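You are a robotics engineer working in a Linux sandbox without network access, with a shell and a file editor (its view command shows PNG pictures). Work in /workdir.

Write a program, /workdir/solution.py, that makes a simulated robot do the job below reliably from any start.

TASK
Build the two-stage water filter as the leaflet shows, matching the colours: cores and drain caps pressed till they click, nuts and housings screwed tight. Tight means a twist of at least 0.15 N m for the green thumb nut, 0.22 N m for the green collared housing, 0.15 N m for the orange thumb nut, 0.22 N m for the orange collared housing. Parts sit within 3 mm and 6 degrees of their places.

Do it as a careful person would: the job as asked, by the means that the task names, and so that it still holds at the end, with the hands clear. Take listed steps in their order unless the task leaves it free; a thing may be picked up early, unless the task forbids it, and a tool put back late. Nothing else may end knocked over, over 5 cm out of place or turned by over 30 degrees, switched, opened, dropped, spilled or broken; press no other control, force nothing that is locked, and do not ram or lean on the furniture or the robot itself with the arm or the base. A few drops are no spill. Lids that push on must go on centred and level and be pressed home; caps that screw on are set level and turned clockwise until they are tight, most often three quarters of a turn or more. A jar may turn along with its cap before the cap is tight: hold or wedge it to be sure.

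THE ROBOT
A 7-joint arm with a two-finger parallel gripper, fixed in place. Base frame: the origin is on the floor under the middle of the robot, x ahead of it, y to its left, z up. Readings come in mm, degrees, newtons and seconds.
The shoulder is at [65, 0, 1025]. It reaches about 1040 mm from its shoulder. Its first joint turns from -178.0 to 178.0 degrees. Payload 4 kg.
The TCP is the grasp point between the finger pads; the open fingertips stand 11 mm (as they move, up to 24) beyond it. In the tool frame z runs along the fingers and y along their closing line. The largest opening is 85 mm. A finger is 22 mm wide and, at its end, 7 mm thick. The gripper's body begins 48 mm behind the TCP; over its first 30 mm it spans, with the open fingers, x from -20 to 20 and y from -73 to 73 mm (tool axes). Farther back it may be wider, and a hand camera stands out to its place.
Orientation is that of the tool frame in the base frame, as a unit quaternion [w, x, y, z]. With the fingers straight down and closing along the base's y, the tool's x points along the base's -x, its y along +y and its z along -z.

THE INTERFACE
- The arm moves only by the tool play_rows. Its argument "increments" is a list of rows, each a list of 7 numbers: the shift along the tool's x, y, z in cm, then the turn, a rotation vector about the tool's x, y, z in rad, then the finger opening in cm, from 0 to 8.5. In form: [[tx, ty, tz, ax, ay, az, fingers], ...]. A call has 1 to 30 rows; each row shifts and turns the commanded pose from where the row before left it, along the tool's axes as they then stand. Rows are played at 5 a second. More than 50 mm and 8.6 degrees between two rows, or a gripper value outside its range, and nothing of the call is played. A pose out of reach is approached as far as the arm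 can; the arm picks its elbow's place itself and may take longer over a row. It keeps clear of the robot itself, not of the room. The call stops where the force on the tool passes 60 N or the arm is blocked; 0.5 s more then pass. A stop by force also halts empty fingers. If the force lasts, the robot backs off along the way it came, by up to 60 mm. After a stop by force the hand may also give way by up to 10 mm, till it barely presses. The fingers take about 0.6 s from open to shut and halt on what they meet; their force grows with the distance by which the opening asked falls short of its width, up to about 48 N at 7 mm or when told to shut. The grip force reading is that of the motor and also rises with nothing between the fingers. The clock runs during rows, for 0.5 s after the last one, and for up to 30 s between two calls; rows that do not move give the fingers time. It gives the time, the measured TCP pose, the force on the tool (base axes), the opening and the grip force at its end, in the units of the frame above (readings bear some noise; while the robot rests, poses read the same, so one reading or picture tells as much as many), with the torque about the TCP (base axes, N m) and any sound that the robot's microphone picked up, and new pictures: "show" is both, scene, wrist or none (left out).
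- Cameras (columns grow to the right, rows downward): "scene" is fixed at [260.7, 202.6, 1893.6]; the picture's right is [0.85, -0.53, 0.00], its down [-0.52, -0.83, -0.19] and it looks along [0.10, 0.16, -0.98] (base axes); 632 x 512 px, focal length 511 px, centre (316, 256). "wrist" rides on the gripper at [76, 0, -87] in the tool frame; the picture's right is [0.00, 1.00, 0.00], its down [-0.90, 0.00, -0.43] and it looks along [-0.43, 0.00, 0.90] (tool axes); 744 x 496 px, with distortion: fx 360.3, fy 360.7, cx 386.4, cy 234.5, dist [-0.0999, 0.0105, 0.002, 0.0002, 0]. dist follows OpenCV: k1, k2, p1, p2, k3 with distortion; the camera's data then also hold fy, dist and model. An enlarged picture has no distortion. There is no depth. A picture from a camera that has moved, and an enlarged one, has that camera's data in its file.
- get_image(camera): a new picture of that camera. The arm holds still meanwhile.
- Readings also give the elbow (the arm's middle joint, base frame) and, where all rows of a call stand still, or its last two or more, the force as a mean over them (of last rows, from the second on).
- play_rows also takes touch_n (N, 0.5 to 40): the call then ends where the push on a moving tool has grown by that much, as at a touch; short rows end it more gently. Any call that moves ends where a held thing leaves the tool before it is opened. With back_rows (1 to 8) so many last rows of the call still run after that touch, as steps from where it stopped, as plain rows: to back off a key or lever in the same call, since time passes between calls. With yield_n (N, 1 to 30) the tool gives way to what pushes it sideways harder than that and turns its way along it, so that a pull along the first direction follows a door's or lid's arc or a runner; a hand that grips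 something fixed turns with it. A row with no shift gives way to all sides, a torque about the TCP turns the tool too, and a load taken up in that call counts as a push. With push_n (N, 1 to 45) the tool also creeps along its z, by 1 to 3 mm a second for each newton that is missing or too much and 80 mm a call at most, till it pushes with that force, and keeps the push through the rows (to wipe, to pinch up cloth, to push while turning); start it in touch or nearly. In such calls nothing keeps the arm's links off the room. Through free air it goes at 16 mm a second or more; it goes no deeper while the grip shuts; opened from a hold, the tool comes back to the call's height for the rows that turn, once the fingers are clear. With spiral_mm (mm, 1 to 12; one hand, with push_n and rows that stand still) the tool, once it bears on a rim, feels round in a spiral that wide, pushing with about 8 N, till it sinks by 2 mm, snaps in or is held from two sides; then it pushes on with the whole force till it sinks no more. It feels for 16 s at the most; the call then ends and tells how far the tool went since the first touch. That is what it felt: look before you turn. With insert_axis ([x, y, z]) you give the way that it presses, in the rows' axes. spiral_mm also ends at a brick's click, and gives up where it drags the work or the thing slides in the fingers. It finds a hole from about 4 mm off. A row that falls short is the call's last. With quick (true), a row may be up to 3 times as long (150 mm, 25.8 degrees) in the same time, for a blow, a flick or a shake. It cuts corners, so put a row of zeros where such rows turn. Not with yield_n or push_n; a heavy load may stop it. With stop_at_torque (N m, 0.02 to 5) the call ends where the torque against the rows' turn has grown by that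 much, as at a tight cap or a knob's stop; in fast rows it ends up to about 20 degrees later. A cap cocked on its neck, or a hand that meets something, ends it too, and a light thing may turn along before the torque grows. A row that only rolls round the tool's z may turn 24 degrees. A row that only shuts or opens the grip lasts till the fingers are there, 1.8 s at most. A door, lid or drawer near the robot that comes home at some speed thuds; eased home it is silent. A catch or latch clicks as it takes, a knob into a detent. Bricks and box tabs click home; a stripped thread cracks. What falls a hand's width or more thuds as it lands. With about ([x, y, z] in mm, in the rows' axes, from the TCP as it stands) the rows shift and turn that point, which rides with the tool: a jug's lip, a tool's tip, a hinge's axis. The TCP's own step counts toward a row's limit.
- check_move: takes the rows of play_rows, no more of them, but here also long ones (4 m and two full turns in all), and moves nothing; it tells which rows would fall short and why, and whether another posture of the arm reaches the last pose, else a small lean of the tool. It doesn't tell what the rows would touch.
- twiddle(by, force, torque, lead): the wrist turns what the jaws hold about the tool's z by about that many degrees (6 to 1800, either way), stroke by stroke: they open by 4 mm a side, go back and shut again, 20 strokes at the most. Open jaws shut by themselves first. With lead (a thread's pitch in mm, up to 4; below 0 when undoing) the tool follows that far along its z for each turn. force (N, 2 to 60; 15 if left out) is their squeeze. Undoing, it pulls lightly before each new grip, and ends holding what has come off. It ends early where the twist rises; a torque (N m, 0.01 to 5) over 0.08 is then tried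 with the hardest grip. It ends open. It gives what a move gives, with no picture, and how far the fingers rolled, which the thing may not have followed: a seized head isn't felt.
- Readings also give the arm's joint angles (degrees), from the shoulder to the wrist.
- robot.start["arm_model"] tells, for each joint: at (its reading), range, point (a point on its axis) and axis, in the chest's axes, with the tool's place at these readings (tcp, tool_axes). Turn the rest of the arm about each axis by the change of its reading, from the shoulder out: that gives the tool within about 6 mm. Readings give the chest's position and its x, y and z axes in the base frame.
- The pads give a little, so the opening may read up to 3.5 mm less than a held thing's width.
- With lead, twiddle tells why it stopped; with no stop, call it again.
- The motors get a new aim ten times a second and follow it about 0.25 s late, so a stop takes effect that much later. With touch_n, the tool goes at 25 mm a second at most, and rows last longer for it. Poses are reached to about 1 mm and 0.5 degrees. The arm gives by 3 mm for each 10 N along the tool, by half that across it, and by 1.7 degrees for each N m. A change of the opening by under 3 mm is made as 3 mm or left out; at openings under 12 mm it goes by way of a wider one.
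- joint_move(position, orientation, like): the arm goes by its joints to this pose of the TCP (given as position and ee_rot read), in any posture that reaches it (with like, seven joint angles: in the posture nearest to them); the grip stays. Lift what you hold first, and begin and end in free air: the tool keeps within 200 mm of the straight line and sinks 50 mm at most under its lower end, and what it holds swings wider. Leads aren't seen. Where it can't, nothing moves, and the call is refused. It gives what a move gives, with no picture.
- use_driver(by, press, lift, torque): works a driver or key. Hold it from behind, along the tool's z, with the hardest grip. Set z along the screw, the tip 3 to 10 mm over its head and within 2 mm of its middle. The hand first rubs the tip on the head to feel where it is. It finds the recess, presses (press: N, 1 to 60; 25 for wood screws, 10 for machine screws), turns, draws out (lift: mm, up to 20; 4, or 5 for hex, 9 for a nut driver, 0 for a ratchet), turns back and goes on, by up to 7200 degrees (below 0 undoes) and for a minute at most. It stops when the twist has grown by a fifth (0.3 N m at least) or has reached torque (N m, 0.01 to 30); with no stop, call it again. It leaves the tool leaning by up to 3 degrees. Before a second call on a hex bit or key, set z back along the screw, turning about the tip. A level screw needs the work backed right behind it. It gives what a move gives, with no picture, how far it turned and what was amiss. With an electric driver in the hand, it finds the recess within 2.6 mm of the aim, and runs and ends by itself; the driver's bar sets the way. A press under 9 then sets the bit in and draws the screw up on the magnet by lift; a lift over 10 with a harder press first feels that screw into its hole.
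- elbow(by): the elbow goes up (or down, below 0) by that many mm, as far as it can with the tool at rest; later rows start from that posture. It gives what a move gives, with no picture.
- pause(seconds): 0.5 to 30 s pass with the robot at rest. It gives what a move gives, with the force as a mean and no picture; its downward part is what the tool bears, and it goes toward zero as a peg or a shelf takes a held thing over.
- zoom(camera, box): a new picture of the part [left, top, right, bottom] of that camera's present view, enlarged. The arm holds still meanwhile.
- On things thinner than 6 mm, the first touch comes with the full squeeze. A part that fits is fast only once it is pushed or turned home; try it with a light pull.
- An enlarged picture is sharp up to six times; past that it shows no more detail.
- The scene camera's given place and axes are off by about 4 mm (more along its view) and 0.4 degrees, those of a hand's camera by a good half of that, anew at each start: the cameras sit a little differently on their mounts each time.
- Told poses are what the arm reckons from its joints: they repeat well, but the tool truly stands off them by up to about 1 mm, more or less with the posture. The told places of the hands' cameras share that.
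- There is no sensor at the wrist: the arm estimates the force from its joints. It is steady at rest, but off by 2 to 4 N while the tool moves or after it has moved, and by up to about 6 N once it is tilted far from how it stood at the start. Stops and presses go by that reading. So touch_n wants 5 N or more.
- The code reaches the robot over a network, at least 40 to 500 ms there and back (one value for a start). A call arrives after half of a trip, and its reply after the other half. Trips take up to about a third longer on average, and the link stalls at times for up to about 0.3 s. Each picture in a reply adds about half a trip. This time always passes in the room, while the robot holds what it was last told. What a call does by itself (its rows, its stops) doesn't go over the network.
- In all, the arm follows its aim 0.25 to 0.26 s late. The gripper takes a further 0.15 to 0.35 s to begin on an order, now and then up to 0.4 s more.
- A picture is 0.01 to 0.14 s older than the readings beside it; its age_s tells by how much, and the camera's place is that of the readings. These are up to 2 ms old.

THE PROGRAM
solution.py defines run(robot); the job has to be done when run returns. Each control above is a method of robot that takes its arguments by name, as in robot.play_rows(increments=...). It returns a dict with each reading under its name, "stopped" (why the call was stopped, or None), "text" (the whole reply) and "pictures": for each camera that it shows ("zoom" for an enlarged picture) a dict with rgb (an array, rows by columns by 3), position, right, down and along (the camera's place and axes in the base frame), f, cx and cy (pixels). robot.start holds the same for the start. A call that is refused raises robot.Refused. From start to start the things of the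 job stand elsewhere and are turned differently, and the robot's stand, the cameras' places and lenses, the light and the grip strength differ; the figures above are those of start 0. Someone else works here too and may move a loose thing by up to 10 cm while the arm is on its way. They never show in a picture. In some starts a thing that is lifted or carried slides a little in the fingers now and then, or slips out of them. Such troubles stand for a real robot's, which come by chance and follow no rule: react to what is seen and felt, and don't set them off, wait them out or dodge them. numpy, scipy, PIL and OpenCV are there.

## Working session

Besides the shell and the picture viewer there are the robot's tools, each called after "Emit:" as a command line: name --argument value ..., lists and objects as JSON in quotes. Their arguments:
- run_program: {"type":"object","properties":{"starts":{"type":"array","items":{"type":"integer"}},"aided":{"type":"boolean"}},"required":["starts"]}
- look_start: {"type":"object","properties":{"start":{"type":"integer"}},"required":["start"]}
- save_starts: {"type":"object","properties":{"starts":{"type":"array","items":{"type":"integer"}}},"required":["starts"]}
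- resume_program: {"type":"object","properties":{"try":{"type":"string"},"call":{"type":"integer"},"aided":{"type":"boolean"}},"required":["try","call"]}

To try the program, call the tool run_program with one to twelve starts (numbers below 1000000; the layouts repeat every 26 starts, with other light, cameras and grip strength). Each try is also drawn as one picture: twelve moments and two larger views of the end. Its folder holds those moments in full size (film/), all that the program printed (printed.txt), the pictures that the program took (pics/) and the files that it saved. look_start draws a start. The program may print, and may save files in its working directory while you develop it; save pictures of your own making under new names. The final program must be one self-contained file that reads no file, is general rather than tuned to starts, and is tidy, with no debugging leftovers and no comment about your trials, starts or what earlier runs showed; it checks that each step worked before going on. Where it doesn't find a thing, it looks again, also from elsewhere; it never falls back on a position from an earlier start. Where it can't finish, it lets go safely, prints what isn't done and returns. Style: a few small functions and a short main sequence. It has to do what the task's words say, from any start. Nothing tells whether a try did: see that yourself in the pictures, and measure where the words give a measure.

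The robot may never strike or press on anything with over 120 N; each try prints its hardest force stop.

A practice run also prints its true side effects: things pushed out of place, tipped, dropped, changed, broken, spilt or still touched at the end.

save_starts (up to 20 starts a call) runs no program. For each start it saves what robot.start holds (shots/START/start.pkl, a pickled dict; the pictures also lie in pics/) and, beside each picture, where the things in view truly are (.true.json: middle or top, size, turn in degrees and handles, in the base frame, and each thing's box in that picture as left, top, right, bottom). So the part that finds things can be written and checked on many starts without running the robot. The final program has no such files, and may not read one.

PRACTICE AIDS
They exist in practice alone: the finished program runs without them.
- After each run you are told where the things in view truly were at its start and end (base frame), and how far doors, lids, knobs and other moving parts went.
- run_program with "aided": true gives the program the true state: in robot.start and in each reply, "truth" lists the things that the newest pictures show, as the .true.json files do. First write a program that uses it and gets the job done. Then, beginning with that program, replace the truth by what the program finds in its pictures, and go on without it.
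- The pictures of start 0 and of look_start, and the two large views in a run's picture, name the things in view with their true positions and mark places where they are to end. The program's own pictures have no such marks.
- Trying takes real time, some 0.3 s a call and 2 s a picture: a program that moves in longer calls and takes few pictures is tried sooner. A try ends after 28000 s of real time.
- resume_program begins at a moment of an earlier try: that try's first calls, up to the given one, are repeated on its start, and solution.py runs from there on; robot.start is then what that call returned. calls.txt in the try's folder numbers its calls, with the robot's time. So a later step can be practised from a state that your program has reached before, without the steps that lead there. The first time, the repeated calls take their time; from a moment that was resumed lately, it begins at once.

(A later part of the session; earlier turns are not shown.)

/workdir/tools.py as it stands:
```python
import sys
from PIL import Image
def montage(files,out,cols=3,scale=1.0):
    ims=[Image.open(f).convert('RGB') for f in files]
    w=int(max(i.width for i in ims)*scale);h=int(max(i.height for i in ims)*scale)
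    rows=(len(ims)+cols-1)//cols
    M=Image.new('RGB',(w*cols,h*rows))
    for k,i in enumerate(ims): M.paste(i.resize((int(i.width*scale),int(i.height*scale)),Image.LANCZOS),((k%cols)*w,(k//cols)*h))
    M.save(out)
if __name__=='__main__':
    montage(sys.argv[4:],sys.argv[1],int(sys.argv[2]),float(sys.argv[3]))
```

Emit:
run_program --starts '[132,133,134,135,136,137,138,139,140,141,142,156]'

```text
start 132: the program ran to its end; ended at 1743 s after 586 calls; force stops 0; side effects: none; picture: runs/057_start132/film.png
truly, at the start (base frame, mm): housing seal middle [589.0, 184.0, 760.0], turned -47.0 degrees; white felt pad middle [331.0, 375.0, 745.0], turned 19.0 degrees; black carbon disc middle [124.0, 575.0, 745.0], turned 8.0 degrees; white felt pad middle [514.0, 476.0, 745.0], turned 43.0 degrees; black carbon disc middle [245.0, 515.0, 745.0], turned -147.0 degrees; white felt pad middle [225.0, 594.0, 745.0], turned -173.0 degrees; housing seal middle [651.0, 116.0, 760.0], turned -47.0 degrees; yellow strainer disc middle [228.0, 421.0, 744.0], turned -138.0 degrees; blue softener ring middle [87.0, 638.0, 746.0], turned 106.0 degrees; blue softener ring middle [350.0, 554.0, 746.0], turned -21.0 degrees; blue softener ring middle [183.0, 494.0, 746.0], turned 144.0 degrees; yellow strainer disc middle [439.0, 541.0, 744.0], turned 4.0 degrees; green core tube middle [444.0, 181.0, 752.0], turned -129.0 degrees; green thumb nut middle [544.0, 104.0, 745.0], turned -151.0 degrees; green collared housing middle [760.0, 253.0, 768.0], turned 29.0 degrees; red drain cap middle [671.0, 40.0, 747.0], turned -125.0 degrees
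truly, at the end (base frame, mm): housing seal middle [447.0, 381.0, 786.0], turned -44.0 degrees; white felt pad middle [446.0, 381.0, 828.0], turned 16.0 degrees; black carbon disc middle [446.0, 380.0, 838.0], turned 5.0 degrees; white felt pad middle [447.0, 381.0, 808.0], turned 41.0 degrees; black carbon disc middle [448.0, 380.0, 818.0], turned -142.0 degrees; white felt pad middle [446.0, 381.0, 848.0], turned -173.0 degrees; housing seal middle [522.0, 306.0, 786.0], turned -53.0 degrees; yellow strainer disc middle [521.0, 305.0, 849.0], turned -138.0 degrees; blue softener ring middle [521.0, 305.0, 839.0], turned 114.0 degrees; blue softener ring middle [521.0, 306.0, 817.0], turned -27.0 degrees; blue softener ring middle [522.0, 305.0, 828.0], turned 145.0 degrees; yellow strainer disc middle [522.0, 305.0, 807.0], turned 2.0 degrees; green core tube middle [447.0, 380.0, 827.0], turned -107.0 degrees; green thumb nut middle [447.0, 380.0, 858.0], turned 106.0 degrees; green collared housing middle [447.0, 380.0, 837.0], turned -150.0 degrees; red drain cap middle [447.0, 380.0, 884.0], turned -125.0 degrees
The filter is built.

start 133: the program ran to its end; ended at 1877 s after 612 calls; force stops 0; side effects: none; picture: runs/057_start133/film.png
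truly, at the start (base frame, mm): housing seal middle [607.0, 219.0, 760.0], turned -47.0 degrees; white felt pad middle [66.0, 631.0, 745.0], turned -82.0 degrees; black carbon disc middle [294.0, 443.0, 745.0], turned 108.0 degrees; white felt pad middle [239.0, 680.0, 745.0], turned 150.0 degrees; black carbon disc middle [127.0, 675.0, 745.0], turned 58.0 degrees; white felt pad middle [235.0, 355.0, 745.0], turned 109.0 degrees; housing seal middle [670.0, 152.0, 760.0], turned -47.0 degrees; yellow strainer disc middle [389.0, 561.0, 744.0], turned 29.0 degrees; blue softener ring middle [304.0, 525.0, 746.0], turned -109.0 degrees; blue softener ring middle [176.0, 531.0, 746.0], turned -33.0 degrees; blue softener ring middle [335.0, 708.0, 746.0], turned 127.0 degrees; yellow strainer disc middle [517.0, 498.0, 744.0], turned 13.0 degrees; green core tube middle [562.0, 457.0, 752.0], turned 95.0 degrees; green thumb nut middle [303.0, 370.0, 745.0], turned -134.0 degrees; green collared housing middle [544.0, 98.0, 768.0], turned -96.0 degrees; red drain cap middle [477.0, 201.0, 747.0], turned -144.0 degrees
truly, at the end (base frame, mm): housing seal middle [412.0, 417.0, 786.0], turned -50.0 degrees; white felt pad middle [412.0, 415.0, 848.0], turned -92.0 degrees; black carbon disc middle [411.0, 415.0, 818.0], turned 115.0 degrees; white felt pad middle [412.0, 416.0, 828.0], turned 138.0 degrees; black carbon disc middle [412.0, 416.0, 838.0], turned 61.0 degrees; white felt pad middle [411.0, 416.0, 808.0], turned 115.0 degrees; housing seal middle [487.0, 342.0, 786.0], turned -53.0 degrees; yellow strainer disc middle [487.0, 342.0, 849.0], turned 29.0 degrees; blue softener ring middle [487.0, 340.0, 817.0], turned -108.0 degrees; blue softener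 ring middle [486.0, 341.0, 828.0], turned -32.0 degrees; blue softener ring middle [487.0, 342.0, 839.0], turned 127.0 degrees; green core tube middle [412.0, 416.0, 827.0], turned -85.0 degrees; green thumb nut middle [412.0, 416.0, 858.0], turned 102.0 degrees; green collared housing middle [412.0, 416.0, 837.0], turned 112.0 degrees; red drain cap middle [412.0, 416.0, 884.0], turned -143.0 degrees; orange thumb nut middle [486.0, 341.0, 858.0], turned 122.0 degrees
Trouble with the blue disc of the orange stage: the fingers missed the blue disc.
The filter is built.

start 134: the program ran to its end; ended at 1752 s after 629 calls; force stops 0; side effects: none; picture: runs/057_start134/film.png
truly, at the start (base frame, mm): housing seal middle [405.0, 245.0, 760.0], turned -54.0 degrees; white felt pad middle [138.0, 676.0, 745.0], turned 114.0 degrees; black carbon disc middle [244.0, 550.0, 745.0], turned 38.0 degrees; white felt pad middle [88.0, 403.0, 745.0], turned 75.0 degrees; black carbon disc middle [73.0, 735.0, 745.0], turned -174.0 degrees; white felt pad middle [-71.0, 640.0, 745.0], turned -62.0 degrees; housing seal middle [459.0, 170.0, 760.0], turned -54.0 degrees; yellow strainer disc middle [341.0, 573.0, 744.0], turned -154.0 degrees; blue softener ring middle [274.0, 282.0, 746.0], turned -153.0 degrees; blue softener ring middle [56.0, 650.0, 746.0], turned 79.0 degrees; blue softener ring middle [170.0, 608.0, 746.0], turned -49.0 degrees; yellow strainer disc middle [33.0, 528.0, 744.0], turned -10.0 degrees; green core tube middle [556.0, 97.0, 752.0], turned -87.0 degrees; green thumb nut middle [132.0, 449.0, 745.0], turned 142.0 degrees; green collared housing middle [646.0, 367.0, 768.0], turned 17.0 degrees; red drain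 cap middle [463.0, 499.0, 747.0], turned -55.0 degrees
truly, at the end (base frame, mm): housing seal middle [306.0, 452.0, 786.0], turned -58.0 degrees; white felt pad middle [306.0, 451.0, 808.0], turned 114.0 degrees; black carbon disc middle [306.0, 451.0, 818.0], turned 39.0 degrees; white felt pad middle [306.0, 452.0, 828.0], turned 72.0 degrees; black carbon disc middle [306.0, 451.0, 838.0], turned -174.0 degrees; white felt pad middle [306.0, 451.0, 848.0], turned -55.0 degrees; housing seal middle [380.0, 377.0, 786.0], turned -61.0 degrees; yellow strainer disc middle [380.0, 376.0, 807.0], turned -155.0 degrees; blue softener ring middle [380.0, 376.0, 817.0], turned -153.0 degrees; blue softener ring middle [380.0, 376.0, 839.0], turned 72.0 degrees; blue softener ring middle [380.0, 376.0, 828.0], turned -50.0 degrees; yellow strainer disc middle [380.0, 376.0, 849.0], turned -54.0 degrees; green core tube middle [305.0, 451.0, 827.0], turned -168.0 degrees; green thumb nut middle [305.0, 451.0, 858.0], turned -28.0 degrees; green collared housing middle [305.0, 451.0, 837.0], turned -169.0 degrees; red drain cap middle [380.0, 376.0, 884.0], turned -55.0 degrees
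The filter is built.

start 135: the program ran to its end; ended at 1852 s after 616 calls; force stops 0; side effects: none; picture: runs/057_start135/film.png
truly, at the start (base frame, mm): housing seal middle [457.0, 93.0, 760.0], turned -92.0 degrees; white felt pad middle [364.0, 484.0, 745.0], turned -54.0 degrees; black carbon disc middle [622.0, 635.0, 745.0], turned -25.0 degrees; white felt pad middle [599.0, 559.0, 745.0], turned -35.0 degrees; black carbon disc middle [425.0, 580.0, 745.0], turned -83.0 degrees; white felt pad middle [602.0, 251.0, 745.0], turned 176.0 degrees; housing seal middle [454.0, 1.0, 760.0], turned -92.0 degrees; yellow strainer disc middle [498.0, 595.0, 744.0], turned 88.0 degrees; blue softener ring middle [637.0, 370.0, 746.0], turned -172.0 degrees; blue softener ring middle [332.0, 377.0, 746.0], turned 5.0 degrees; blue softener ring middle [443.0, 503.0, 746.0], turned -87.0 degrees; yellow strainer disc middle [526.0, 446.0, 744.0], turned -7.0 degrees; green core tube middle [673.0, 17.0, 752.0], turned 93.0 degrees; green thumb nut middle [337.0, 85.0, 745.0], turned 163.0 degrees; green collared housing middle [390.0, -120.0, 768.0], turned -118.0 degrees; red drain cap middle [603.0, 470.0, 747.0], turned 78.0 degrees
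truly, at the end (base frame, mm): housing seal middle [485.0, 198.0, 786.0], turned -98.0 degrees; white felt pad middle [485.0, 304.0, 808.0], turned -55.0 degrees; black carbon disc middle [484.0, 303.0, 838.0], turned -14.0 degrees; white felt pad middle [485.0, 303.0, 848.0], turned -33.0 degrees; black carbon disc middle [485.0, 304.0, 818.0], turned -87.0 degrees; white felt pad middle [485.0, 304.0, 828.0], turned -173.0 degrees; housing seal middle [485.0, 304.0, 786.0], turned -90.0 degrees; yellow strainer disc middle [485.0, 197.0, 849.0], turned 82.0 degrees; blue softener ring middle [485.0, 197.0, 839.0], turned -175.0 degrees; blue softener ring middle [485.0, 198.0, 817.0], turned 5.0 degrees; blue softener ring middle [485.0, 198.0, 828.0], turned -101.0 degrees; green core tube middle [485.0, 303.0, 827.0], turned 149.0 degrees; green thumb nut middle [485.0, 303.0, 858.0], turned 72.0 degrees; green collared housing middle [485.0, 303.0, 837.0], turned 108.0 degrees; red drain cap middle [485.0, 303.0, 884.0], turned 77.0 degrees; orange thumb nut middle [485.0, 197.0, 858.0], turned -152.0 degrees
Trouble with the blue disc of the orange stage: the fingers missed the blue disc.
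The filter is built.

start 136: the program ran to its end; ended at 1730 s after 593 calls; force stops 0; side effects: none; picture: runs/057_start136/film.png
truly, at the start (base frame, mm): housing seal middle [535.0, 228.0, 760.0], turned -46.0 degrees; white felt pad middle [374.0, 555.0, 745.0], turned -147.0 degrees; black carbon disc middle [85.0, 716.0, 745.0], turned -40.0 degrees; white felt pad middle [379.0, 281.0, 745.0], turned -114.0 degrees; black carbon disc middle [181.0, 776.0, 745.0], turned 179.0 degrees; white felt pad middle [348.0, 665.0, 745.0], turned 102.0 degrees; housing seal middle [599.0, 162.0, 760.0], turned -46.0 degrees; yellow strainer disc middle [96.0, 561.0, 744.0], turned -8.0 degrees; blue softener ring middle [449.0, 592.0, 746.0], turned -59.0 degrees; blue softener ring middle [305.0, 365.0, 746.0], turned -43.0 degrees; blue softener ring middle [289.0, 603.0, 746.0], turned -20.0 degrees; yellow strainer disc middle [218.0, 395.0, 744.0], turned -29.0 degrees; green core tube middle [507.0, 502.0, 752.0], turned -46.0 degrees; green thumb nut middle [569.0, 371.0, 745.0], turned -117.0 degrees; green collared housing middle [747.0, 354.0, 768.0], turned 121.0 degrees; red drain cap middle [255.0, 347.0, 747.0], turned 161.0 degrees
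truly, at the end (base frame, mm): housing seal middle [376.0, 452.0, 786.0], turned -50.0 degrees; white felt pad middle [376.0, 452.0, 808.0], turned -147.0 degrees; black carbon disc middle [376.0, 451.0, 818.0], turned -44.0 degrees; white felt pad middle [376.0, 451.0, 828.0], turned -116.0 degrees; black carbon disc middle [376.0, 451.0, 838.0], turned 176.0 degrees; white felt pad middle [376.0, 452.0, 848.0], turned 112.0 degrees; housing seal middle [451.0, 377.0, 786.0], turned -52.0 degrees; yellow strainer disc middle [451.0, 377.0, 807.0], turned -19.0 degrees; blue softener ring middle [451.0, 377.0, 828.0], turned -63.0 degrees; blue softener ring middle [451.0, 377.0, 839.0], turned -53.0 degrees; blue softener ring middle [451.0, 377.0, 817.0], turned -34.0 degrees; yellow strainer disc middle [452.0, 377.0, 849.0], turned -31.0 degrees; green core tube middle [376.0, 451.0, 827.0], turned -42.0 degrees; green thumb nut middle [376.0, 451.0, 858.0], turned 155.0 degrees; green collared housing middle [376.0, 451.0, 837.0], turned 175.0 degrees; red drain cap middle [451.0, 376.0, 884.0], turned 162.0 degrees
The filter is built.

start 137: the program ran to its end; ended at 1808 s after 621 calls; force stops 0; side effects: none; picture: runs/057_start137/film.png
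truly, at the start (base frame, mm): housing seal middle [471.0, 253.0, 760.0], turned -41.0 degrees; white felt pad middle [16.0, 734.0, 745.0], turned 47.0 degrees; black carbon disc middle [48.0, 613.0, 745.0], turned -4.0 degrees; white felt pad middle [119.0, 583.0, 745.0], turned -11.0 degrees; black carbon disc middle [204.0, 801.0, 745.0], turned -98.0 degrees; white felt pad middle [277.0, 509.0, 745.0], turned 101.0 degrees; housing seal middle [540.0, 193.0, 760.0], turned -41.0 degrees; yellow strainer disc middle [240.0, 587.0, 744.0], turned 147.0 degrees; blue softener ring middle [361.0, 235.0, 746.0], turned -117.0 degrees; blue softener ring middle [187.0, 336.0, 746.0], turned -120.0 degrees; blue softener ring middle [344.0, 742.0, 746.0], turned 5.0 degrees; yellow strainer disc middle [173.0, 646.0, 744.0], turned 159.0 degrees; green core tube middle [742.0, 252.0, 753.0], turned 42.0 degrees; green thumb nut middle [256.0, 295.0, 745.0], turned 179.0 degrees; green collared housing middle [638.0, 141.0, 768.0], turned 141.0 degrees; red drain cap middle [151.0, 524.0, 747.0], turned -15.0 degrees
truly, at the end (base frame, mm): housing seal middle [416.0, 341.0, 786.0], turned -44.0 degrees; white felt pad middle [341.0, 416.0, 848.0], turned 46.0 degrees; black carbon disc middle [341.0, 417.0, 818.0], turned -5.0 degrees; white felt pad middle [341.0, 416.0, 808.0], turned -11.0 degrees; black carbon disc middle [341.0, 416.0, 838.0], turned -99.0 degrees; white felt pad middle [341.0, 416.0, 828.0], turned 100.0 degrees; housing seal middle [341.0, 416.0, 786.0], turned -44.0 degrees; yellow strainer disc middle [416.0, 341.0, 807.0], turned 148.0 degrees; blue softener ring middle [416.0, 340.0, 828.0], turned -117.0 degrees; blue softener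 ring middle [415.0, 340.0, 817.0], turned -121.0 degrees; blue softener ring middle [416.0, 340.0, 839.0], turned 8.0 degrees; yellow strainer disc middle [416.0, 341.0, 849.0], turned 158.0 degrees; green thumb nut middle [341.0, 416.0, 858.0], turned 90.0 degrees; green collared housing middle [341.0, 416.0, 837.0], turned -15.0 degrees; red drain cap middle [341.0, 416.0, 884.0], turned -15.0 degrees; orange thumb nut middle [416.0, 341.0, 858.0], turned -92.0 degrees
Trouble with the yellow disc of the orange stage: the fingers missed the yellow disc.
The filter is built.

start 138: the program ran to its end; ended at 1612 s after 569 calls; force stops 0; side effects: none; picture: runs/057_start138/film.png
truly, at the start (base frame, mm): housing seal middle [506.0, 331.0, 760.0], turned -44.0 degrees; white felt pad middle [295.0, 769.0, 745.0], turned 134.0 degrees; black carbon disc middle [409.0, 351.0, 745.0], turned -178.0 degrees; white felt pad middle [126.0, 657.0, 745.0], turned 162.0 degrees; black carbon disc middle [208.0, 552.0, 745.0], turned 168.0 degrees; white felt pad middle [325.0, 657.0, 745.0], turned -30.0 degrees; housing seal middle [571.0, 266.0, 760.0], turned -44.0 degrees; yellow strainer disc middle [291.0, 585.0, 744.0], turned 96.0 degrees; blue softener ring middle [428.0, 616.0, 746.0], turned -78.0 degrees; blue softener ring middle [358.0, 709.0, 746.0], turned 37.0 degrees; blue softener ring middle [194.0, 719.0, 746.0], turned 1.0 degrees; yellow strainer disc middle [45.0, 629.0, 744.0], turned 97.0 degrees; green core tube middle [640.0, 453.0, 752.0], turned 108.0 degrees; green thumb nut middle [170.0, 596.0, 745.0], turned -50.0 degrees; green collared housing middle [607.0, 123.0, 768.0], turned 109.0 degrees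; red drain cap middle [233.0, 497.0, 747.0], turned -109.0 degrees
truly, at the end (base frame, mm): housing seal middle [376.0, 522.0, 786.0], turned -48.0 degrees; white felt pad middle [377.0, 523.0, 848.0], turned 134.0 degrees; black carbon disc middle [376.0, 523.0, 838.0], turned -178.0 degrees; white felt pad middle [376.0, 522.0, 808.0], turned 161.0 degrees; black carbon disc middle [376.0, 523.0, 818.0], turned 167.0 degrees; white felt pad middle [377.0, 523.0, 828.0], turned -28.0 degrees; housing seal middle [451.0, 448.0, 786.0], turned -43.0 degrees; yellow strainer disc middle [451.0, 448.0, 849.0], turned 96.0 degrees; blue softener ring middle [450.0, 447.0, 817.0], turned -78.0 degrees; blue softener ring middle [451.0, 447.0, 839.0], turned 36.0 degrees; blue softener ring middle [451.0, 446.0, 828.0], turned 1.0 degrees; yellow strainer disc middle [451.0, 448.0, 807.0], turned 97.0 degrees; green core tube middle [376.0, 522.0, 827.0], turned -109.0 degrees; green thumb nut middle [376.0, 522.0, 858.0], turned 159.0 degrees; green collared housing middle [376.0, 522.0, 837.0], turned -24.0 degrees; red drain cap middle [376.0, 522.0, 884.0], turned -108.0 degrees
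The filter is built.

start 139: the program ran to its end; ended at 1612 s after 563 calls; force stops 0; side effects: none; picture: runs/057_start139/film.png
truly, at the start (base frame, mm): housing seal middle [511.0, 253.0, 760.0], turned -45.0 degrees; white felt pad middle [397.0, 568.0, 745.0], turned -70.0 degrees; black carbon disc middle [423.0, 737.0, 745.0], turned 28.0 degrees; white felt pad middle [487.0, 545.0, 745.0], turned 165.0 degrees; black carbon disc middle [161.0, 755.0, 745.0], turned -54.0 degrees; white felt pad middle [215.0, 424.0, 745.0], turned 61.0 degrees; housing seal middle [576.0, 188.0, 760.0], turned -45.0 degrees; yellow strainer disc middle [250.0, 478.0, 744.0], turned -139.0 degrees; blue softener ring middle [182.0, 548.0, 746.0], turned -154.0 degrees; blue softener ring middle [298.0, 353.0, 746.0], turned -144.0 degrees; blue softener ring middle [587.0, 425.0, 746.0], turned -135.0 degrees; yellow strainer disc middle [39.0, 682.0, 744.0], turned 162.0 degrees; green core tube middle [422.0, 183.0, 752.0], turned -41.0 degrees; green thumb nut middle [256.0, 720.0, 745.0], turned -21.0 degrees; green collared housing middle [672.0, 352.0, 768.0], turned -148.0 degrees; red drain cap middle [526.0, 151.0, 747.0], turned -37.0 degrees
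truly, at the end (base frame, mm): housing seal middle [376.0, 452.0, 786.0], turned -44.0 degrees; white felt pad middle [376.0, 452.0, 848.0], turned -70.0 degrees; black carbon disc middle [376.0, 452.0, 838.0], turned 29.0 degrees; white felt pad middle [376.0, 451.0, 808.0], turned 162.0 degrees; black carbon disc middle [377.0, 452.0, 818.0], turned -55.0 degrees; white felt pad middle [377.0, 451.0, 828.0], turned 58.0 degrees; housing seal middle [451.0, 377.0, 786.0], turned -43.0 degrees; yellow strainer disc middle [452.0, 375.0, 807.0], turned -139.0 degrees; blue softener ring middle [452.0, 376.0, 817.0], turned -156.0 degrees; blue softener ring middle [451.0, 376.0, 828.0], turned -145.0 degrees; blue softener ring middle [451.0, 376.0, 839.0], turned -139.0 degrees; yellow strainer disc middle [451.0, 376.0, 849.0], turned 159.0 degrees; green core tube middle [376.0, 451.0, 827.0], turned -159.0 degrees; green thumb nut middle [376.0, 451.0, 858.0], turned -81.0 degrees; green collared housing middle [376.0, 451.0, 837.0], turned 132.0 degrees; red drain cap middle [451.0, 376.0, 884.0], turned -36.0 degrees
The filter is built.

start 140: the program ran to its end; ended at 1745 s after 571 calls; force stops 0; side effects: none; picture: runs/057_start140/film.png
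truly, at the start (base frame, mm): housing seal middle [481.0, 20.0, 760.0], turned -96.0 degrees; white felt pad middle [684.0, 220.0, 745.0], turned -128.0 degrees; black carbon disc middle [624.0, 456.0, 745.0], turned 108.0 degrees; white felt pad middle [470.0, 507.0, 745.0], turned -144.0 degrees; black carbon disc middle [580.0, 566.0, 745.0], turned 12.0 degrees; white felt pad middle [394.0, 48.0, 745.0], turned 60.0 degrees; housing seal middle [472.0, -71.0, 760.0], turned -96.0 degrees; yellow strainer disc middle [388.0, 538.0, 744.0], turned 174.0 degrees; blue softener ring middle [443.0, 574.0, 746.0], turned -3.0 degrees; blue softener ring middle [715.0, 490.0, 746.0], turned 4.0 degrees; blue softener ring middle [683.0, 350.0, 746.0], turned 133.0 degrees; yellow strainer disc middle [556.0, 361.0, 744.0], turned -158.0 degrees; green core tube middle [662.0, 67.0, 752.0], turned -151.0 degrees; green thumb nut middle [670.0, 149.0, 745.0], turned 17.0 degrees; green collared housing middle [372.0, -140.0, 768.0], turned 96.0 degrees; red drain cap middle [438.0, 182.0, 747.0], turned -74.0 degrees
truly, at the end (base frame, mm): housing seal middle [535.0, 147.0, 786.0], turned -92.0 degrees; white felt pad middle [535.0, 253.0, 828.0], turned -118.0 degrees; black carbon disc middle [535.0, 253.0, 818.0], turned 105.0 degrees; white felt pad middle [535.0, 254.0, 808.0], turned -137.0 degrees; black carbon disc middle [535.0, 252.0, 838.0], turned 14.0 degrees; white felt pad middle [535.0, 252.0, 848.0], turned 65.0 degrees; housing seal middle [535.0, 253.0, 786.0], turned -94.0 degrees; blue softener ring middle [534.0, 147.0, 817.0], turned -3.0 degrees; blue softener ring middle [535.0, 148.0, 839.0], turned -14.0 degrees; blue softener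 ring middle [534.0, 147.0, 828.0], turned 133.0 degrees; yellow strainer disc middle [534.0, 148.0, 849.0], turned -155.0 degrees; green core tube middle [535.0, 253.0, 827.0], turned 132.0 degrees; green thumb nut middle [535.0, 253.0, 858.0], turned -77.0 degrees; green collared housing middle [535.0, 253.0, 837.0], turned 146.0 degrees; red drain cap middle [535.0, 147.0, 884.0], turned -75.0 degrees; orange thumb nut middle [535.0, 147.0, 858.0], turned 91.0 degrees
The filter is built.

start 141: the program ran to its end; ended at 3898 s after 924 calls; force stops 0; side effects: filter b seal on the floor; picture: runs/057_start141/film.png
truly, at the start (base frame, mm): housing seal middle [420.0, 311.0, 760.0], turned -47.0 degrees; white felt pad middle [248.0, 425.0, 745.0], turned 97.0 degrees; black carbon disc middle [330.0, 635.0, 745.0], turned -63.0 degrees; white felt pad middle [202.0, 787.0, 745.0], turned 89.0 degrees; black carbon disc middle [119.0, 520.0, 745.0], turned -23.0 degrees; white felt pad middle [39.0, 701.0, 745.0], turned -105.0 degrees; housing seal middle [483.0, 243.0, 760.0], turned -47.0 degrees; yellow strainer disc middle [224.0, 677.0, 744.0], turned -141.0 degrees; blue softener ring middle [158.0, 452.0, 746.0], turned -57.0 degrees; blue softener ring middle [-47.0, 715.0, 746.0], turned 54.0 degrees; blue softener ring middle [490.0, 522.0, 746.0], turned -15.0 degrees; yellow strainer disc middle [70.0, 581.0, 744.0], turned 64.0 degrees; green core tube middle [555.0, 427.0, 752.0], turned -87.0 degrees; green thumb nut middle [413.0, 529.0, 745.0], turned -143.0 degrees; green collared housing middle [611.0, 77.0, 768.0], turned 41.0 degrees; red drain cap middle [181.0, 596.0, 747.0], turned 152.0 degrees
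truly, at the end (base frame, mm): housing seal middle [306.0, 523.0, 786.0], turned -49.0 degrees; white felt pad middle [248.0, 425.0, 745.0], turned 97.0 degrees; black carbon disc middle [330.0, 635.0, 745.0], turned -63.0 degrees; white felt pad middle [202.0, 787.0, 745.0], turned 89.0 degrees; black carbon disc middle [119.0, 520.0, 745.0], turned -23.0 degrees; white felt pad middle [39.0, 701.0, 745.0], turned -105.0 degrees; yellow strainer disc middle [224.0, 677.0, 744.0], turned -141.0 degrees; blue softener ring middle [158.0, 452.0, 746.0], turned -57.0 degrees; blue softener ring middle [-47.0, 715.0, 746.0], turned 54.0 degrees; blue softener ring middle [490.0, 522.0, 746.0], turned -15.0 degrees; yellow strainer disc middle [70.0, 581.0, 744.0], turned 64.0 degrees; green core tube middle [555.0, 427.0, 752.0], turned -87.0 degrees; green thumb nut middle [413.0, 529.0, 745.0], turned -143.0 degrees; green collared housing middle [611.0, 77.0, 768.0], turned 41.0 degrees; red drain cap middle [181.0, 596.0, 747.0], turned 152.0 degrees; orange core tube middle [338.0, 385.0, 752.0], turned -169.0 degrees
Trouble with the black seal of the orange stage: the missing black seal is nowhere to be seen.
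Trouble with the black seal of the orange stage: the arm stopped in row 12: the arm was blocked (arm near the robot's body).
Trouble with the black seal of the orange stage: the black seal is not where it was seen.
Trouble with the black seal of the orange stage: the missing black seal is nowhere to be seen.
Trouble with the black seal of the orange stage: the fingers missed the seal's wall.
Trouble with the black seal of the orange stage: the missing black seal is nowhere to be seen.
Trouble with the black seal of the orange stage: the missing black seal is nowhere to be seen.
Trouble with the black seal of the orange stage: the missing black seal is nowhere to be seen.
Stopped: the black seal of the orange stage could not be fitted. Not done:
  the black seal of the orange stage
  the green core of the green stage
  the orange core of the orange stage
  the white disc of the green stage
  the yellow disc of the orange stage
  the black disc of the green stage
  the blue disc of the orange stage
  the white disc of the green stage
  the blue disc of the orange stage
  the black disc of the green stage
  the blue disc of the orange stage
  the white disc of the green stage
  the yellow disc of the orange stage
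  the green nut of the green stage
  the orange nut of the orange stage
  the green housing of the green stage
  the orange housing of the orange stage
  the red cap of the green stage
  the red cap of the orange stage

start 142: the program ran to its end; ended at 1759 s after 601 calls; force stops 0; side effects: none; picture: runs/057_start142/film.png
truly, at the start (base frame, mm): housing seal middle [687.0, 259.0, 760.0], turned -69.0 degrees; white felt pad middle [408.0, 663.0, 745.0], turned 66.0 degrees; black carbon disc middle [184.0, 636.0, 745.0], turned -84.0 degrees; white felt pad middle [456.0, 574.0, 745.0], turned -26.0 degrees; black carbon disc middle [115.0, 601.0, 745.0], turned -25.0 degrees; white felt pad middle [309.0, 308.0, 745.0], turned -90.0 degrees; housing seal middle [720.0, 173.0, 760.0], turned -69.0 degrees; yellow strainer disc middle [508.0, 512.0, 744.0], turned -22.0 degrees; blue softener ring middle [291.0, 470.0, 746.0], turned 126.0 degrees; blue softener ring middle [223.0, 522.0, 746.0], turned -96.0 degrees; blue softener ring middle [192.0, 409.0, 746.0], turned -78.0 degrees; yellow strainer disc middle [377.0, 483.0, 744.0], turned 26.0 degrees; green core tube middle [577.0, 453.0, 752.0], turned 168.0 degrees; green thumb nut middle [393.0, 265.0, 745.0], turned 99.0 degrees; green collared housing middle [747.0, -28.0, 768.0], turned -173.0 degrees; red drain cap middle [568.0, 105.0, 747.0], turned -85.0 degrees
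truly, at the end (base frame, mm): housing seal middle [522.0, 306.0, 786.0], turned -74.0 degrees; white felt pad middle [447.0, 381.0, 848.0], turned 61.0 degrees; black carbon disc middle [447.0, 381.0, 818.0], turned -84.0 degrees; white felt pad middle [447.0, 380.0, 828.0], turned -25.0 degrees; black carbon disc middle [448.0, 381.0, 838.0], turned -25.0 degrees; white felt pad middle [447.0, 381.0, 808.0], turned -102.0 degrees; housing seal middle [448.0, 380.0, 786.0], turned -67.0 degrees; blue softener ring middle [522.0, 306.0, 817.0], turned 128.0 degrees; blue softener ring middle [523.0, 306.0, 839.0], turned -96.0 degrees; blue softener ring middle [523.0, 306.0, 828.0], turned -83.0 degrees; yellow strainer disc middle [522.0, 305.0, 849.0], turned 25.0 degrees; green core tube middle [447.0, 380.0, 827.0], turned 135.0 degrees; green thumb nut middle [447.0, 380.0, 858.0], turned -3.0 degrees; green collared housing middle [447.0, 380.0, 837.0], turned 122.0 degrees; red drain cap middle [522.0, 305.0, 884.0], turned -84.0 degrees; orange thumb nut middle [522.0, 305.0, 858.0], turned -174.0 degrees
Trouble with the blue disc of the orange stage: the fingers missed the blue disc.
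The filter is built.

start 156: the program ran to its end; ended at 1834 s after 590 calls; force stops 0; side effects: none; picture: runs/057_start156/film.png
truly, at the start (base frame, mm): housing seal middle [605.0, 243.0, 760.0], turned -39.0 degrees; white felt pad middle [243.0, 544.0, 745.0], turned 120.0 degrees; black carbon disc middle [223.0, 736.0, 745.0], turned -144.0 degrees; white felt pad middle [219.0, 644.0, 745.0], turned 17.0 degrees; black carbon disc middle [186.0, 502.0, 745.0], turned 137.0 degrees; white felt pad middle [255.0, 398.0, 745.0], turned -39.0 degrees; housing seal middle [677.0, 185.0, 760.0], turned -39.0 degrees; yellow strainer disc middle [70.0, 609.0, 744.0], turned -139.0 degrees; blue softener ring middle [88.0, 697.0, 746.0], turned 117.0 degrees; blue softener ring middle [319.0, 726.0, 746.0], turned -118.0 degrees; blue softener ring middle [390.0, 567.0, 746.0], turned -130.0 degrees; yellow strainer disc middle [427.0, 620.0, 744.0], turned -119.0 degrees; green core tube middle [338.0, 336.0, 752.0], turned 160.0 degrees; green thumb nut middle [471.0, 536.0, 745.0], turned -48.0 degrees; green collared housing middle [787.0, 122.0, 768.0], turned -3.0 degrees; red drain cap middle [768.0, 353.0, 747.0], turned -109.0 degrees
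truly, at the end (base frame, mm): housing seal middle [448.0, 451.0, 786.0], turned -43.0 degrees; white felt pad middle [446.0, 451.0, 828.0], turned 113.0 degrees; black carbon disc middle [446.0, 452.0, 838.0], turned -142.0 degrees; white felt pad middle [446.0, 452.0, 848.0], turned 14.0 degrees; black carbon disc middle [447.0, 451.0, 818.0], turned 148.0 degrees; white felt pad middle [448.0, 451.0, 808.0], turned -39.0 degrees; housing seal middle [523.0, 376.0, 786.0], turned -39.0 degrees; yellow strainer disc middle [521.0, 376.0, 807.0], turned -148.0 degrees; blue softener ring middle [521.0, 376.0, 828.0], turned 110.0 degrees; blue softener ring middle [522.0, 377.0, 839.0], turned -119.0 degrees; blue softener ring middle [521.0, 376.0, 817.0], turned -140.0 degrees; yellow strainer disc middle [521.0, 376.0, 849.0], turned -121.0 degrees; green core tube middle [447.0, 451.0, 827.0], turned -93.0 degrees; green thumb nut middle [447.0, 451.0, 858.0], turned -111.0 degrees; green collared housing middle [447.0, 451.0, 837.0], turned 177.0 degrees; red drain cap middle [522.0, 376.0, 884.0], turned -115.0 degrees
The filter is built.
```

```bash
cd /workdir; W=190 ./L 057_start141 "## step 1" | head -90
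```

```text
## step 1 the black seal of the orange stage
 > approach black seal
 72 p15 t 144.9 [482.8, 242.9, 852.9] gap 85.2 0.1 
 fit 25 black seal [483.1 242.5 757.8] tilt 0.0 moved [ 0.1 -0. -0.2] 0.0deg share 1.00
 < approach merit 5.7 ylr [70. 0. -0.] held [ 0. 0. 17.8] cpu 1.6
 > tip_seal
 75 p3 t 148.3 [482.1, 241.9, 821.6] gap 69.2 0.1 
 76 p2 t 149.4 [483.0, 242.2, 820.7] gap 69.2 0.0 
 77 p10 {'touch_n': 8} t 152.1 [483.6, 242.5, 776.1] gap 69.2 0.1 
 78 p2 t 153.7 [483.5, 242.5, 776.2] gap 58.0 31.4 
 79 p3 t 155.5 [490.1, 239.8, 778.6] gap 57.2 25.0 
 80 p2 t 157.0 [490.1, 239.9, 778.9] gap 69.2 0.1 
 81 p4 t 158.5 [490.2, 239.8, 850.3] gap 69.2 0.0 
 loc 26 black seal [495. 237.4 755.1] tilt 23.8 of 13 share 1.00
 > pinch_seal
 83 p8 t 163.2 [473.9, 247.0, 818.8] gap 20.0 0.1 
 84 p2 t 164.3 [474.1, 246.5, 800.9] gap 20.0 0.0 
 85 p2 t 165.4 [474.0, 246.4, 801.1] gap 20.0 0.1 
 86 p8 {'touch_n': 6} t 167.8 [474.2, 246.6, 785.8] gap 20.0 0.1 
 87 p2 t 169.3 [474.3, 246.6, 785.8] gap 8.0 33.7 
 88 p6 {'touch_n': 20} t 171.2 [474.2, 247.0, 811.5] gap 8.0 34.1 
 < pinch_seal merit 1.2 ylr [65.7 0.1 -0.2] held [ 0.1 24.7 20.7] cpu 0.1
 > drop_seal
 89 p14 t 174.7 [358.5, 457.0, 879.8] gap 8.0 33.5 
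 loc 27 black seal [380. 447.3 850.1] tilt 24.0 of 6 share 1.00
 91 p4 t 176.9 [353.1, 460.2, 826.4] gap 8.0 33.6 
 92 p2 t 178.0 [354.0, 459.9, 826.4] gap 8.0 33.2 
 93 p2 t 179.1 [353.7, 460.4, 826.8] gap 8.0 33.8 
 94 p2 t 180.1 [353.7, 460.2, 826.7] gap 8.0 33.5 
 95 p6 {'touch_n': 6} t 182.1 [353.5, 460.2, 821.5] gap 8.0 33.8 row 6: TOUCH 
 96 p2 t 183.2 [352.5, 460.0, 822.6] gap 8.0 34.0 
 97 p2 t 185.1 [352.5, 459.9, 822.5] gap 16.4 0.0 
 98 p4 t 186.6 [352.6, 460.3, 822.1] gap 16.4 0.1 
 99 p4 t 188.1 [352.9, 459.6, 892.1] gap 16.4 0.1 
 100 p2 t 189.6 [352.9, 459.6, 892.3] gap 7.6 34.2 
 > set_down
 101 p24 t 195.3 [519.7, 148.0, 819.6] gap 7.6 34.4 
 102 p21 {'touch_n': 6} t 200.3 [520.6, 147.6, 764.3] gap 7.2 32.6 row 21: TOUCH 
 103 p2 t 201.7 [520.5, 147.5, 764.3] gap 20.0 0.0 
 104 p4 t 203.2 [520.1, 147.6, 834.7] gap 20.0 0.0 
 > approach black seal
 105 p7 t 206.2 [541.8, 153.7, 833.0] gap 84.8 0.1 
 > search black seal
 107 p20 t 212.3 [519.3, 94.9, 1089.6] gap 84.8 0.1 
 109 p11 t 219.7 [363.2, 173.6, 1088.4] gap 84.8 0.0 
 111 p9 t 226.8 [441.3, 274.4, 1088.7] gap 84.8 0.0 
 113 p10 t 233.3 [604.8, 250.2, 1089.3] gap 84.8 0.0 
 115 p15 t 240.6 [457.4, -37.0, 1089.8] gap 84.8 0.2 
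 117 p24 t 250.2 [236.1, 302.8, 1088.3] gap 84.8 0.0 thud, thud
 119 p12 t 257.9 [463.4, 444.3, 1088.7] gap 84.8 0.1 
 121 p10 t 264.2 [297.0, 406.3, 1088.5] gap 84.8 0.0 
 123 p14 t 271.5 [61.4, 351.0, 1087.7] gap 84.8 0.0 
 125 p13 t 278.8 [250.3, 568.5, 1089.0] gap 84.8 0.1 
 127 p10 t 285.6 [112.6, 466.3, 1089.4] gap 84.8 0.0 
 129 p12 t 293.1 [-81.6, 448.2, 1089.4] gap 84.8 0.0 
 131 p10 t 299.1 [13.1, 598.5, 1089.0] gap 84.8 0.1 
 133 p15 t 307.1 [-154.4, 375.1, 1089.9] gap 84.8 0.1 
 135 p28 t 316.2 [432.9, 379.9, 903.0] gap 84.8 0.1 
 > locate_stray
 loc 28 black seal [442.6 372.5 766.3] tilt 93.0 of 208 share 0.71
 137 p6 t 337.2 [436.3, 386.7, 906.1] gap 84.8 0.2 
 > locate_stray
 loc 29 black seal [391.4 399.1 823.4] tilt 58.4 of 208 share 0.77
 139 p24 t 360.8 [-179.1, 628.5, 906.3] gap 84.8 0.0 
 > locate_stray
 loc 30 black seal [-178.5 607. 806.9] tilt 75.7 of 208 share 0.71
 ! search the missing black seal is nowhere to be seen
 ! approach the missing black seal is nowhere to be seen
 > free_hand
 141 p2 t 379.6 [-179.0, 628.6, 906.4] gap 84.8 0.0 
 142 p2 t 380.8 [-179.0, 628.6, 906.4] gap 84.8 0.1 
 143 p4 t 382.3 [-179.8, 627.7, 976.8] gap 84.8 0.0 
 144 p4 t 383.4 [-179.3, 627.8, 1007.3] gap 84.8 0.0 
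 145 join 0 t 387.2 [-153.5, 560.6, 1007.9] gap 84.8 0.1 
 > take_stock
 146 p25 t 392.9 [380.5, 445.2, 844.2] gap 84.8 0.1 
 loc 31 black seal [382.2 446. 791. ] tilt 13.4 of 1 share 0.50
 loc 32 black seal [382.8 445.2 791.5] tilt 9.0 of 3 share 0.44
 loc 33 black seal [382.6 442.1 786.1] tilt 16.5 of 9 share 0.57
 stage None
 > approach black seal
 > search black seal
 148 p19 t 398.6 [298.5, 405.7, 1091.0] gap 84.8 0.0 
 150 p10 t 405.1 [465.3, 442.6, 1090.1] gap 84.8 0.0 
 152 p12 t 412.1 [237.2, 301.9, 1090.1] gap 84.8 0.1 
 154 p13 t 419.6 [442.8, 273.6, 1090.3] gap 84.8 0.1 
 156 p16 t 427.2 [249.5, 569.6, 1090.2] gap 84.8 0.1 
 158 p19 t 435.9 [364.1, 172.6, 1090.1] gap 84.8 0.1 
 160 p21 t 445.3 [112.8, 467.7, 1089.8] gap 84.8 0.1 
 162 p9 t 452.1 [62.7, 350.3, 1089.7] gap 84.8 0.1 
```

```bash
cd /workdir && for s in 133 135 137 142; do echo == $s; grep -B12 -A22 "! take the fingers missed" runs/057_start$s/log.txt | sed -E 's/ +/ /g; s/ q \[[^]]*\]//; s/F \[[^]]*\] //' | cut -c1-150 | grep -v "loc \|join"; done
```

```text
== 133
 stage [-0.6 0.1 0.7] tilt 0.4 0.97
== saved 09 call 291 t 639.9
## step 9 the blue disc of the orange stage
 > approach blue disc
 292 play 14 t 645.7 [175.0, 530.0, 838.6] gap 85.3 0.1 
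 fit 90 blue disc [175.2 530.6 739.9] tilt 0.0 moved [-0. -0.1 0.2] 0.0deg share 1.00
 < approach merit 5.4 ylr [-30. -0. -0.] held [-0. 0. 24.4] cpu 1.2
 > take
 295 play 3 t 649.0 [175.7, 531.2, 808.4] gap 48.2 0.0 
 296 play 2 t 650.3 [175.5, 531.1, 809.7] gap 48.2 0.0 
 297 play 10 {'touch_n': 8} t 653.1 [175.7, 530.7, 764.1] gap 48.2 0.1 
 298 play 2 t 655.2 [175.2, 530.6, 764.5] gap 0.0 35.6 
 ! take the fingers missed the blue disc
 > free_hand
 299 play 2 t 656.4 [175.2, 530.6, 764.5] gap 0.0 35.5 
 300 play 2 t 658.0 [175.2, 530.6, 764.5] gap 10.1 0.0 
 301 play 4 t 659.6 [175.4, 530.9, 835.3] gap 10.1 0.1 
 302 play 9 t 662.2 [174.1, 530.4, 1029.7] gap 10.1 0.0 
 > take_stock
 304 play 18 t 673.5 [486.9, 340.4, 910.1] gap 85.3 0.0 
 stage None
 > approach blue disc
 306 play 18 t 679.7 [175.1, 529.1, 837.7] gap 85.3 0.0 
 > search blue disc
 308 play 15 t 685.3 [235.0, 436.3, 1089.4] gap 85.3 0.1 
 310 play 16 t 691.4 [87.8, 495.9, 838.4] gap 85.3 0.1 
 fit 94 blue disc [ 88.7 497. 739.8] tilt 0.0 moved [ 0. -0. 0.] 0.0deg share 1.00
 < approach merit 6.0 ylr [80. -0. -0.] held [ 0. 0. 24.4] cpu 4.3
 > take
 313 play 3 t 694.9 [88.6, 495.2, 808.1] gap 48.2 0.1 
 314 play 2 t 696.1 [88.8, 496.5, 808.7] gap 48.2 0.1 
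== 135
== saved 09 call 292 t 625.6
## step 9 the blue disc of the orange stage
 > approach blue disc
 293 play 13 t 631.0 [442.9, 500.1, 838.7] gap 84.7 0.1 
 fit 86 blue disc [442.9 500.6 740.2] tilt 0.0 moved [0. 0. 0.1] 0.0deg share 1.00
 < approach merit 5.9 ylr [70. 0. -0.] held [ 0. -0. 24.4] cpu 1.2
 > take
 296 play 3 t 633.9 [442.9, 500.0, 808.7] gap 48.0 0.1 
 297 play 2 t 635.0 [442.6, 501.3, 810.3] gap 48.0 0.1 
 298 play 2 t 636.2 [442.9, 500.4, 809.1] gap 48.0 0.0 
 299 play 10 {'touch_n': 8} t 638.9 [443.2, 500.1, 764.5] gap 48.0 0.0 
 300 play 2 t 640.8 [443.1, 500.1, 764.5] gap 0.0 31.1 
 ! take the fingers missed the blue disc
 > free_hand
 301 play 2 t 642.0 [443.1, 500.1, 764.6] gap 0.0 31.0 
 302 play 2 t 643.3 [443.1, 500.1, 764.6] gap 10.1 0.0 
 303 play 4 t 644.9 [443.7, 499.9, 834.4] gap 10.1 0.1 
 304 play 9 t 647.4 [442.3, 500.6, 1030.0] gap 10.1 0.1 
 > take_stock
 306 play 15 t 653.9 [484.9, 195.7, 910.8] gap 85.2 0.1 
 stage None
 > approach blue disc
 308 play 15 t 659.3 [442.9, 501.2, 839.2] gap 85.2 0.1 
 310 play 8 t 662.9 [435.2, 421.4, 839.3] gap 85.2 0.1 
 fit 90 blue disc [435.2 421.5 740.4] tilt 0.0 moved [0.1 0.1 0.3] 0.0deg share 1.00
 < approach merit 6.0 ylr [50. 0. -0.] held [ 0. -0. 24.4] cpu 2.2
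 > take
 313 play 3 t 666.5 [435.3, 422.5, 809.8] gap 48.5 0.1 
 314 play 10 {'touch_n': 8} t 669.2 [435.3, 422.3, 764.5] gap 48.5 0.0 
 315 play 2 t 670.7 [435.3, 422.0, 764.3] gap 36.0 43.1 
 316 play 6 {'touch_n': 20} t 672.6 [435.5, 422.3, 790.2] gap 36.0 43.0 
== 137
 stage [ 0. -0. 1.3] tilt 0.9 0.93
== saved 05 call 212 t 444.1
## step 5 the yellow disc of the orange stage
 > approach yellow disc
 213 play 14 t 449.8 [173.8, 646.9, 837.6] gap 85.2 0.0 
 fit 60 yellow disc [172.5 645.5 740. ] tilt 0.0 moved [ 0.1 0. -0.3] 0.0deg share 1.00
 < approach merit 5.7 ylr [120. 0. -0.] held [ 0. 0. 24.7] cpu 1.4
 > take
 216 play 3 t 452.9 [173.6, 646.1, 810.0] gap 48.4 0.0 
 217 play 2 t 454.1 [172.7, 645.8, 810.3] gap 48.4 0.0 
 218 play 10 {'touch_n': 8} t 456.9 [172.7, 645.3, 764.3] gap 48.4 0.1 
 219 play 2 t 458.6 [172.7, 645.2, 764.9] gap 0.0 31.8 
 ! take the fingers missed the yellow disc
 > free_hand
 220 play 2 t 459.8 [172.7, 645.2, 764.9] gap 0.0 32.0 
 221 play 2 t 461.4 [172.7, 645.2, 764.9] gap 10.0 0.1 
 222 play 4 t 462.9 [173.3, 645.4, 835.5] gap 10.0 0.0 
 223 play 9 t 465.4 [173.4, 645.6, 1030.0] gap 10.0 0.3 
 > take_stock
 225 play 17 t 473.6 [414.8, 341.7, 910.6] gap 85.2 0.0 
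 stage None
 > approach yellow disc
 227 play 17 t 479.6 [172.2, 646.4, 836.9] gap 85.2 0.0 
 > search yellow disc
 229 play 15 t 484.6 [112.9, 598.8, 1089.8] gap 85.2 0.1 
 231 play 15 t 490.6 [239.6, 586.3, 836.1] gap 85.2 0.1 
 fit 64 yellow disc [239.1 586.7 739.7] tilt 0.0 moved [-0. -0.1 -0.5] 0.0deg share 1.00
 < approach merit 6.0 ylr [80. -0. -0.] held [ 0. 0. 24.9] cpu 4.3
 > take
 234 play 3 t 494.0 [239.0, 588.0, 808.5] gap 48.4 0.1 
 235 play 2 t 495.2 [239.3, 586.9, 809.7] gap 48.4 0.1 
== 142
 stage [-0.1 0.5 0.1] tilt 1.1 0.99
== saved 07 call 257 t 519.3
## step 7 the blue disc of the orange stage
 > approach blue disc
 258 play 12 t 524.7 [288.5, 469.1, 839.2] gap 85.1 0.1 
 fit 74 blue disc [289.3 468.9 739.9] tilt 0.0 moved [-0.1 0. -0. ] 0.0deg share 1.00
 < approach merit 5.5 ylr [-20. 0. -0.] held [ 0. 0. 24.4] cpu 1.9
 > take
 261 play 3 t 527.9 [288.4, 467.7, 809.3] gap 48.0 0.0 
 262 play 2 t 529.0 [289.7, 468.7, 809.7] gap 48.0 0.1 
 263 play 10 {'touch_n': 8} t 531.7 [289.7, 469.0, 764.1] gap 48.0 0.1 
 264 play 2 t 533.8 [289.7, 469.0, 764.2] gap 0.0 38.5 
 ! take the fingers missed the blue disc
 > free_hand
 265 play 2 t 534.8 [289.7, 469.1, 764.3] gap 0.0 37.8 
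 266 play 2 t 536.3 [289.7, 469.1, 764.4] gap 9.9 0.1 
 267 play 4 t 537.7 [290.2, 469.4, 834.8] gap 9.9 0.1 
 268 play 9 t 540.2 [288.9, 469.0, 1030.0] gap 9.9 0.1 
 > take_stock
 270 play 15 t 550.1 [521.3, 305.8, 910.2] gap 85.1 0.1 
 stage None
 > approach blue disc
 272 play 16 t 554.8 [288.9, 469.2, 839.3] gap 85.1 0.0 
 274 play 7 t 559.0 [234.2, 430.9, 840.2] gap 85.1 0.0 
 fit 76 blue disc [235.3 431.3 740.1] tilt 0.0 moved [0. 0.1 0.1] 0.0deg share 1.00
 < approach merit 5.9 ylr [60. 0. -0.] held [ 0. -0. 24.4] cpu 4.1
 > take
 277 play 3 t 562.5 [235.3, 431.3, 810.3] gap 48.0 0.0 
 278 play 10 {'touch_n': 8} t 565.1 [235.2, 431.1, 764.8] gap 48.0 0.0 
 279 play 2 t 567.0 [235.3, 431.1, 765.2] gap 36.0 47.4 
 280 play 6 {'touch_n': 20} t 568.9 [235.5, 431.9, 790.6] gap 36.0 48.1 
 < take merit 5.9 ylr [60.3 -0. 0.2] held [ 0.2 -0.1 25.1] cpu 0.0
 > deliver
```

```bash
cd /workdir && ls runs/057_start141/pics | grep -v json | sed -n 18,40p; grep -n "^ *\(9[0-9]\|10[0-9]\|11[0-8]\)\b" runs/057_start141/calls.txt | cut -c1-160 | head -30
```

```text
063_zoom.png
076_zoom.png
079_zoom.png
091_zoom.png
093_wrist.png
094_zoom.png
104_zoom.png
114_zoom.png
133_wrist.png
135_wrist.png
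138_wrist.png
140_wrist.png
143_wrist.png
145_wrist.png
148_wrist.png
150_wrist.png
153_wrist.png
155_wrist.png
158_wrist.png
160_wrist.png
162_wrist.png
165_wrist.png
167_wrist.png
90:90 174.9 s zoom
91:91 176.9 s play_rows
92:92 178.0 s play_rows
93:93 179.1 s play_rows
94:94 180.1 s play_rows
95:95 182.1 s play_rows
96:96 183.2 s play_rows
97:97 185.1 s play_rows
98:98 186.6 s play_rows
99:99 188.1 s play_rows
100:100 189.6 s play_rows
101:101 195.3 s play_rows
102:102 200.3 s play_rows
103:103 201.7 s play_rows
104:104 203.2 s play_rows
105:105 206.2 s play_rows
106:106 206.4 s get_image
107:107 212.3 s play_rows
108:108 212.5 s get_image
109:109 219.7 s play_rows
110:110 219.9 s get_image
111:111 226.8 s play_rows
112:112 227.0 s get_image
113:113 233.3 s play_rows
114:114 233.5 s get_image
115:115 240.6 s play_rows
116:116 240.8 s get_image
117:117 250.2 s play_rows
118:118 250.4 s get_image
```

```bash
cd /workdir && P=runs/057_start141/pics; python3 tools.py /tmp/m.png 3 0.6 runs/057_start141/fit_026.jpg runs/057_start141/fit_027.jpg $P/133_wrist.png $P/135_wrist.png $P/143_wrist.png $P/145_wrist.png $P/148_wrist.png
```

```text
(no output)
```

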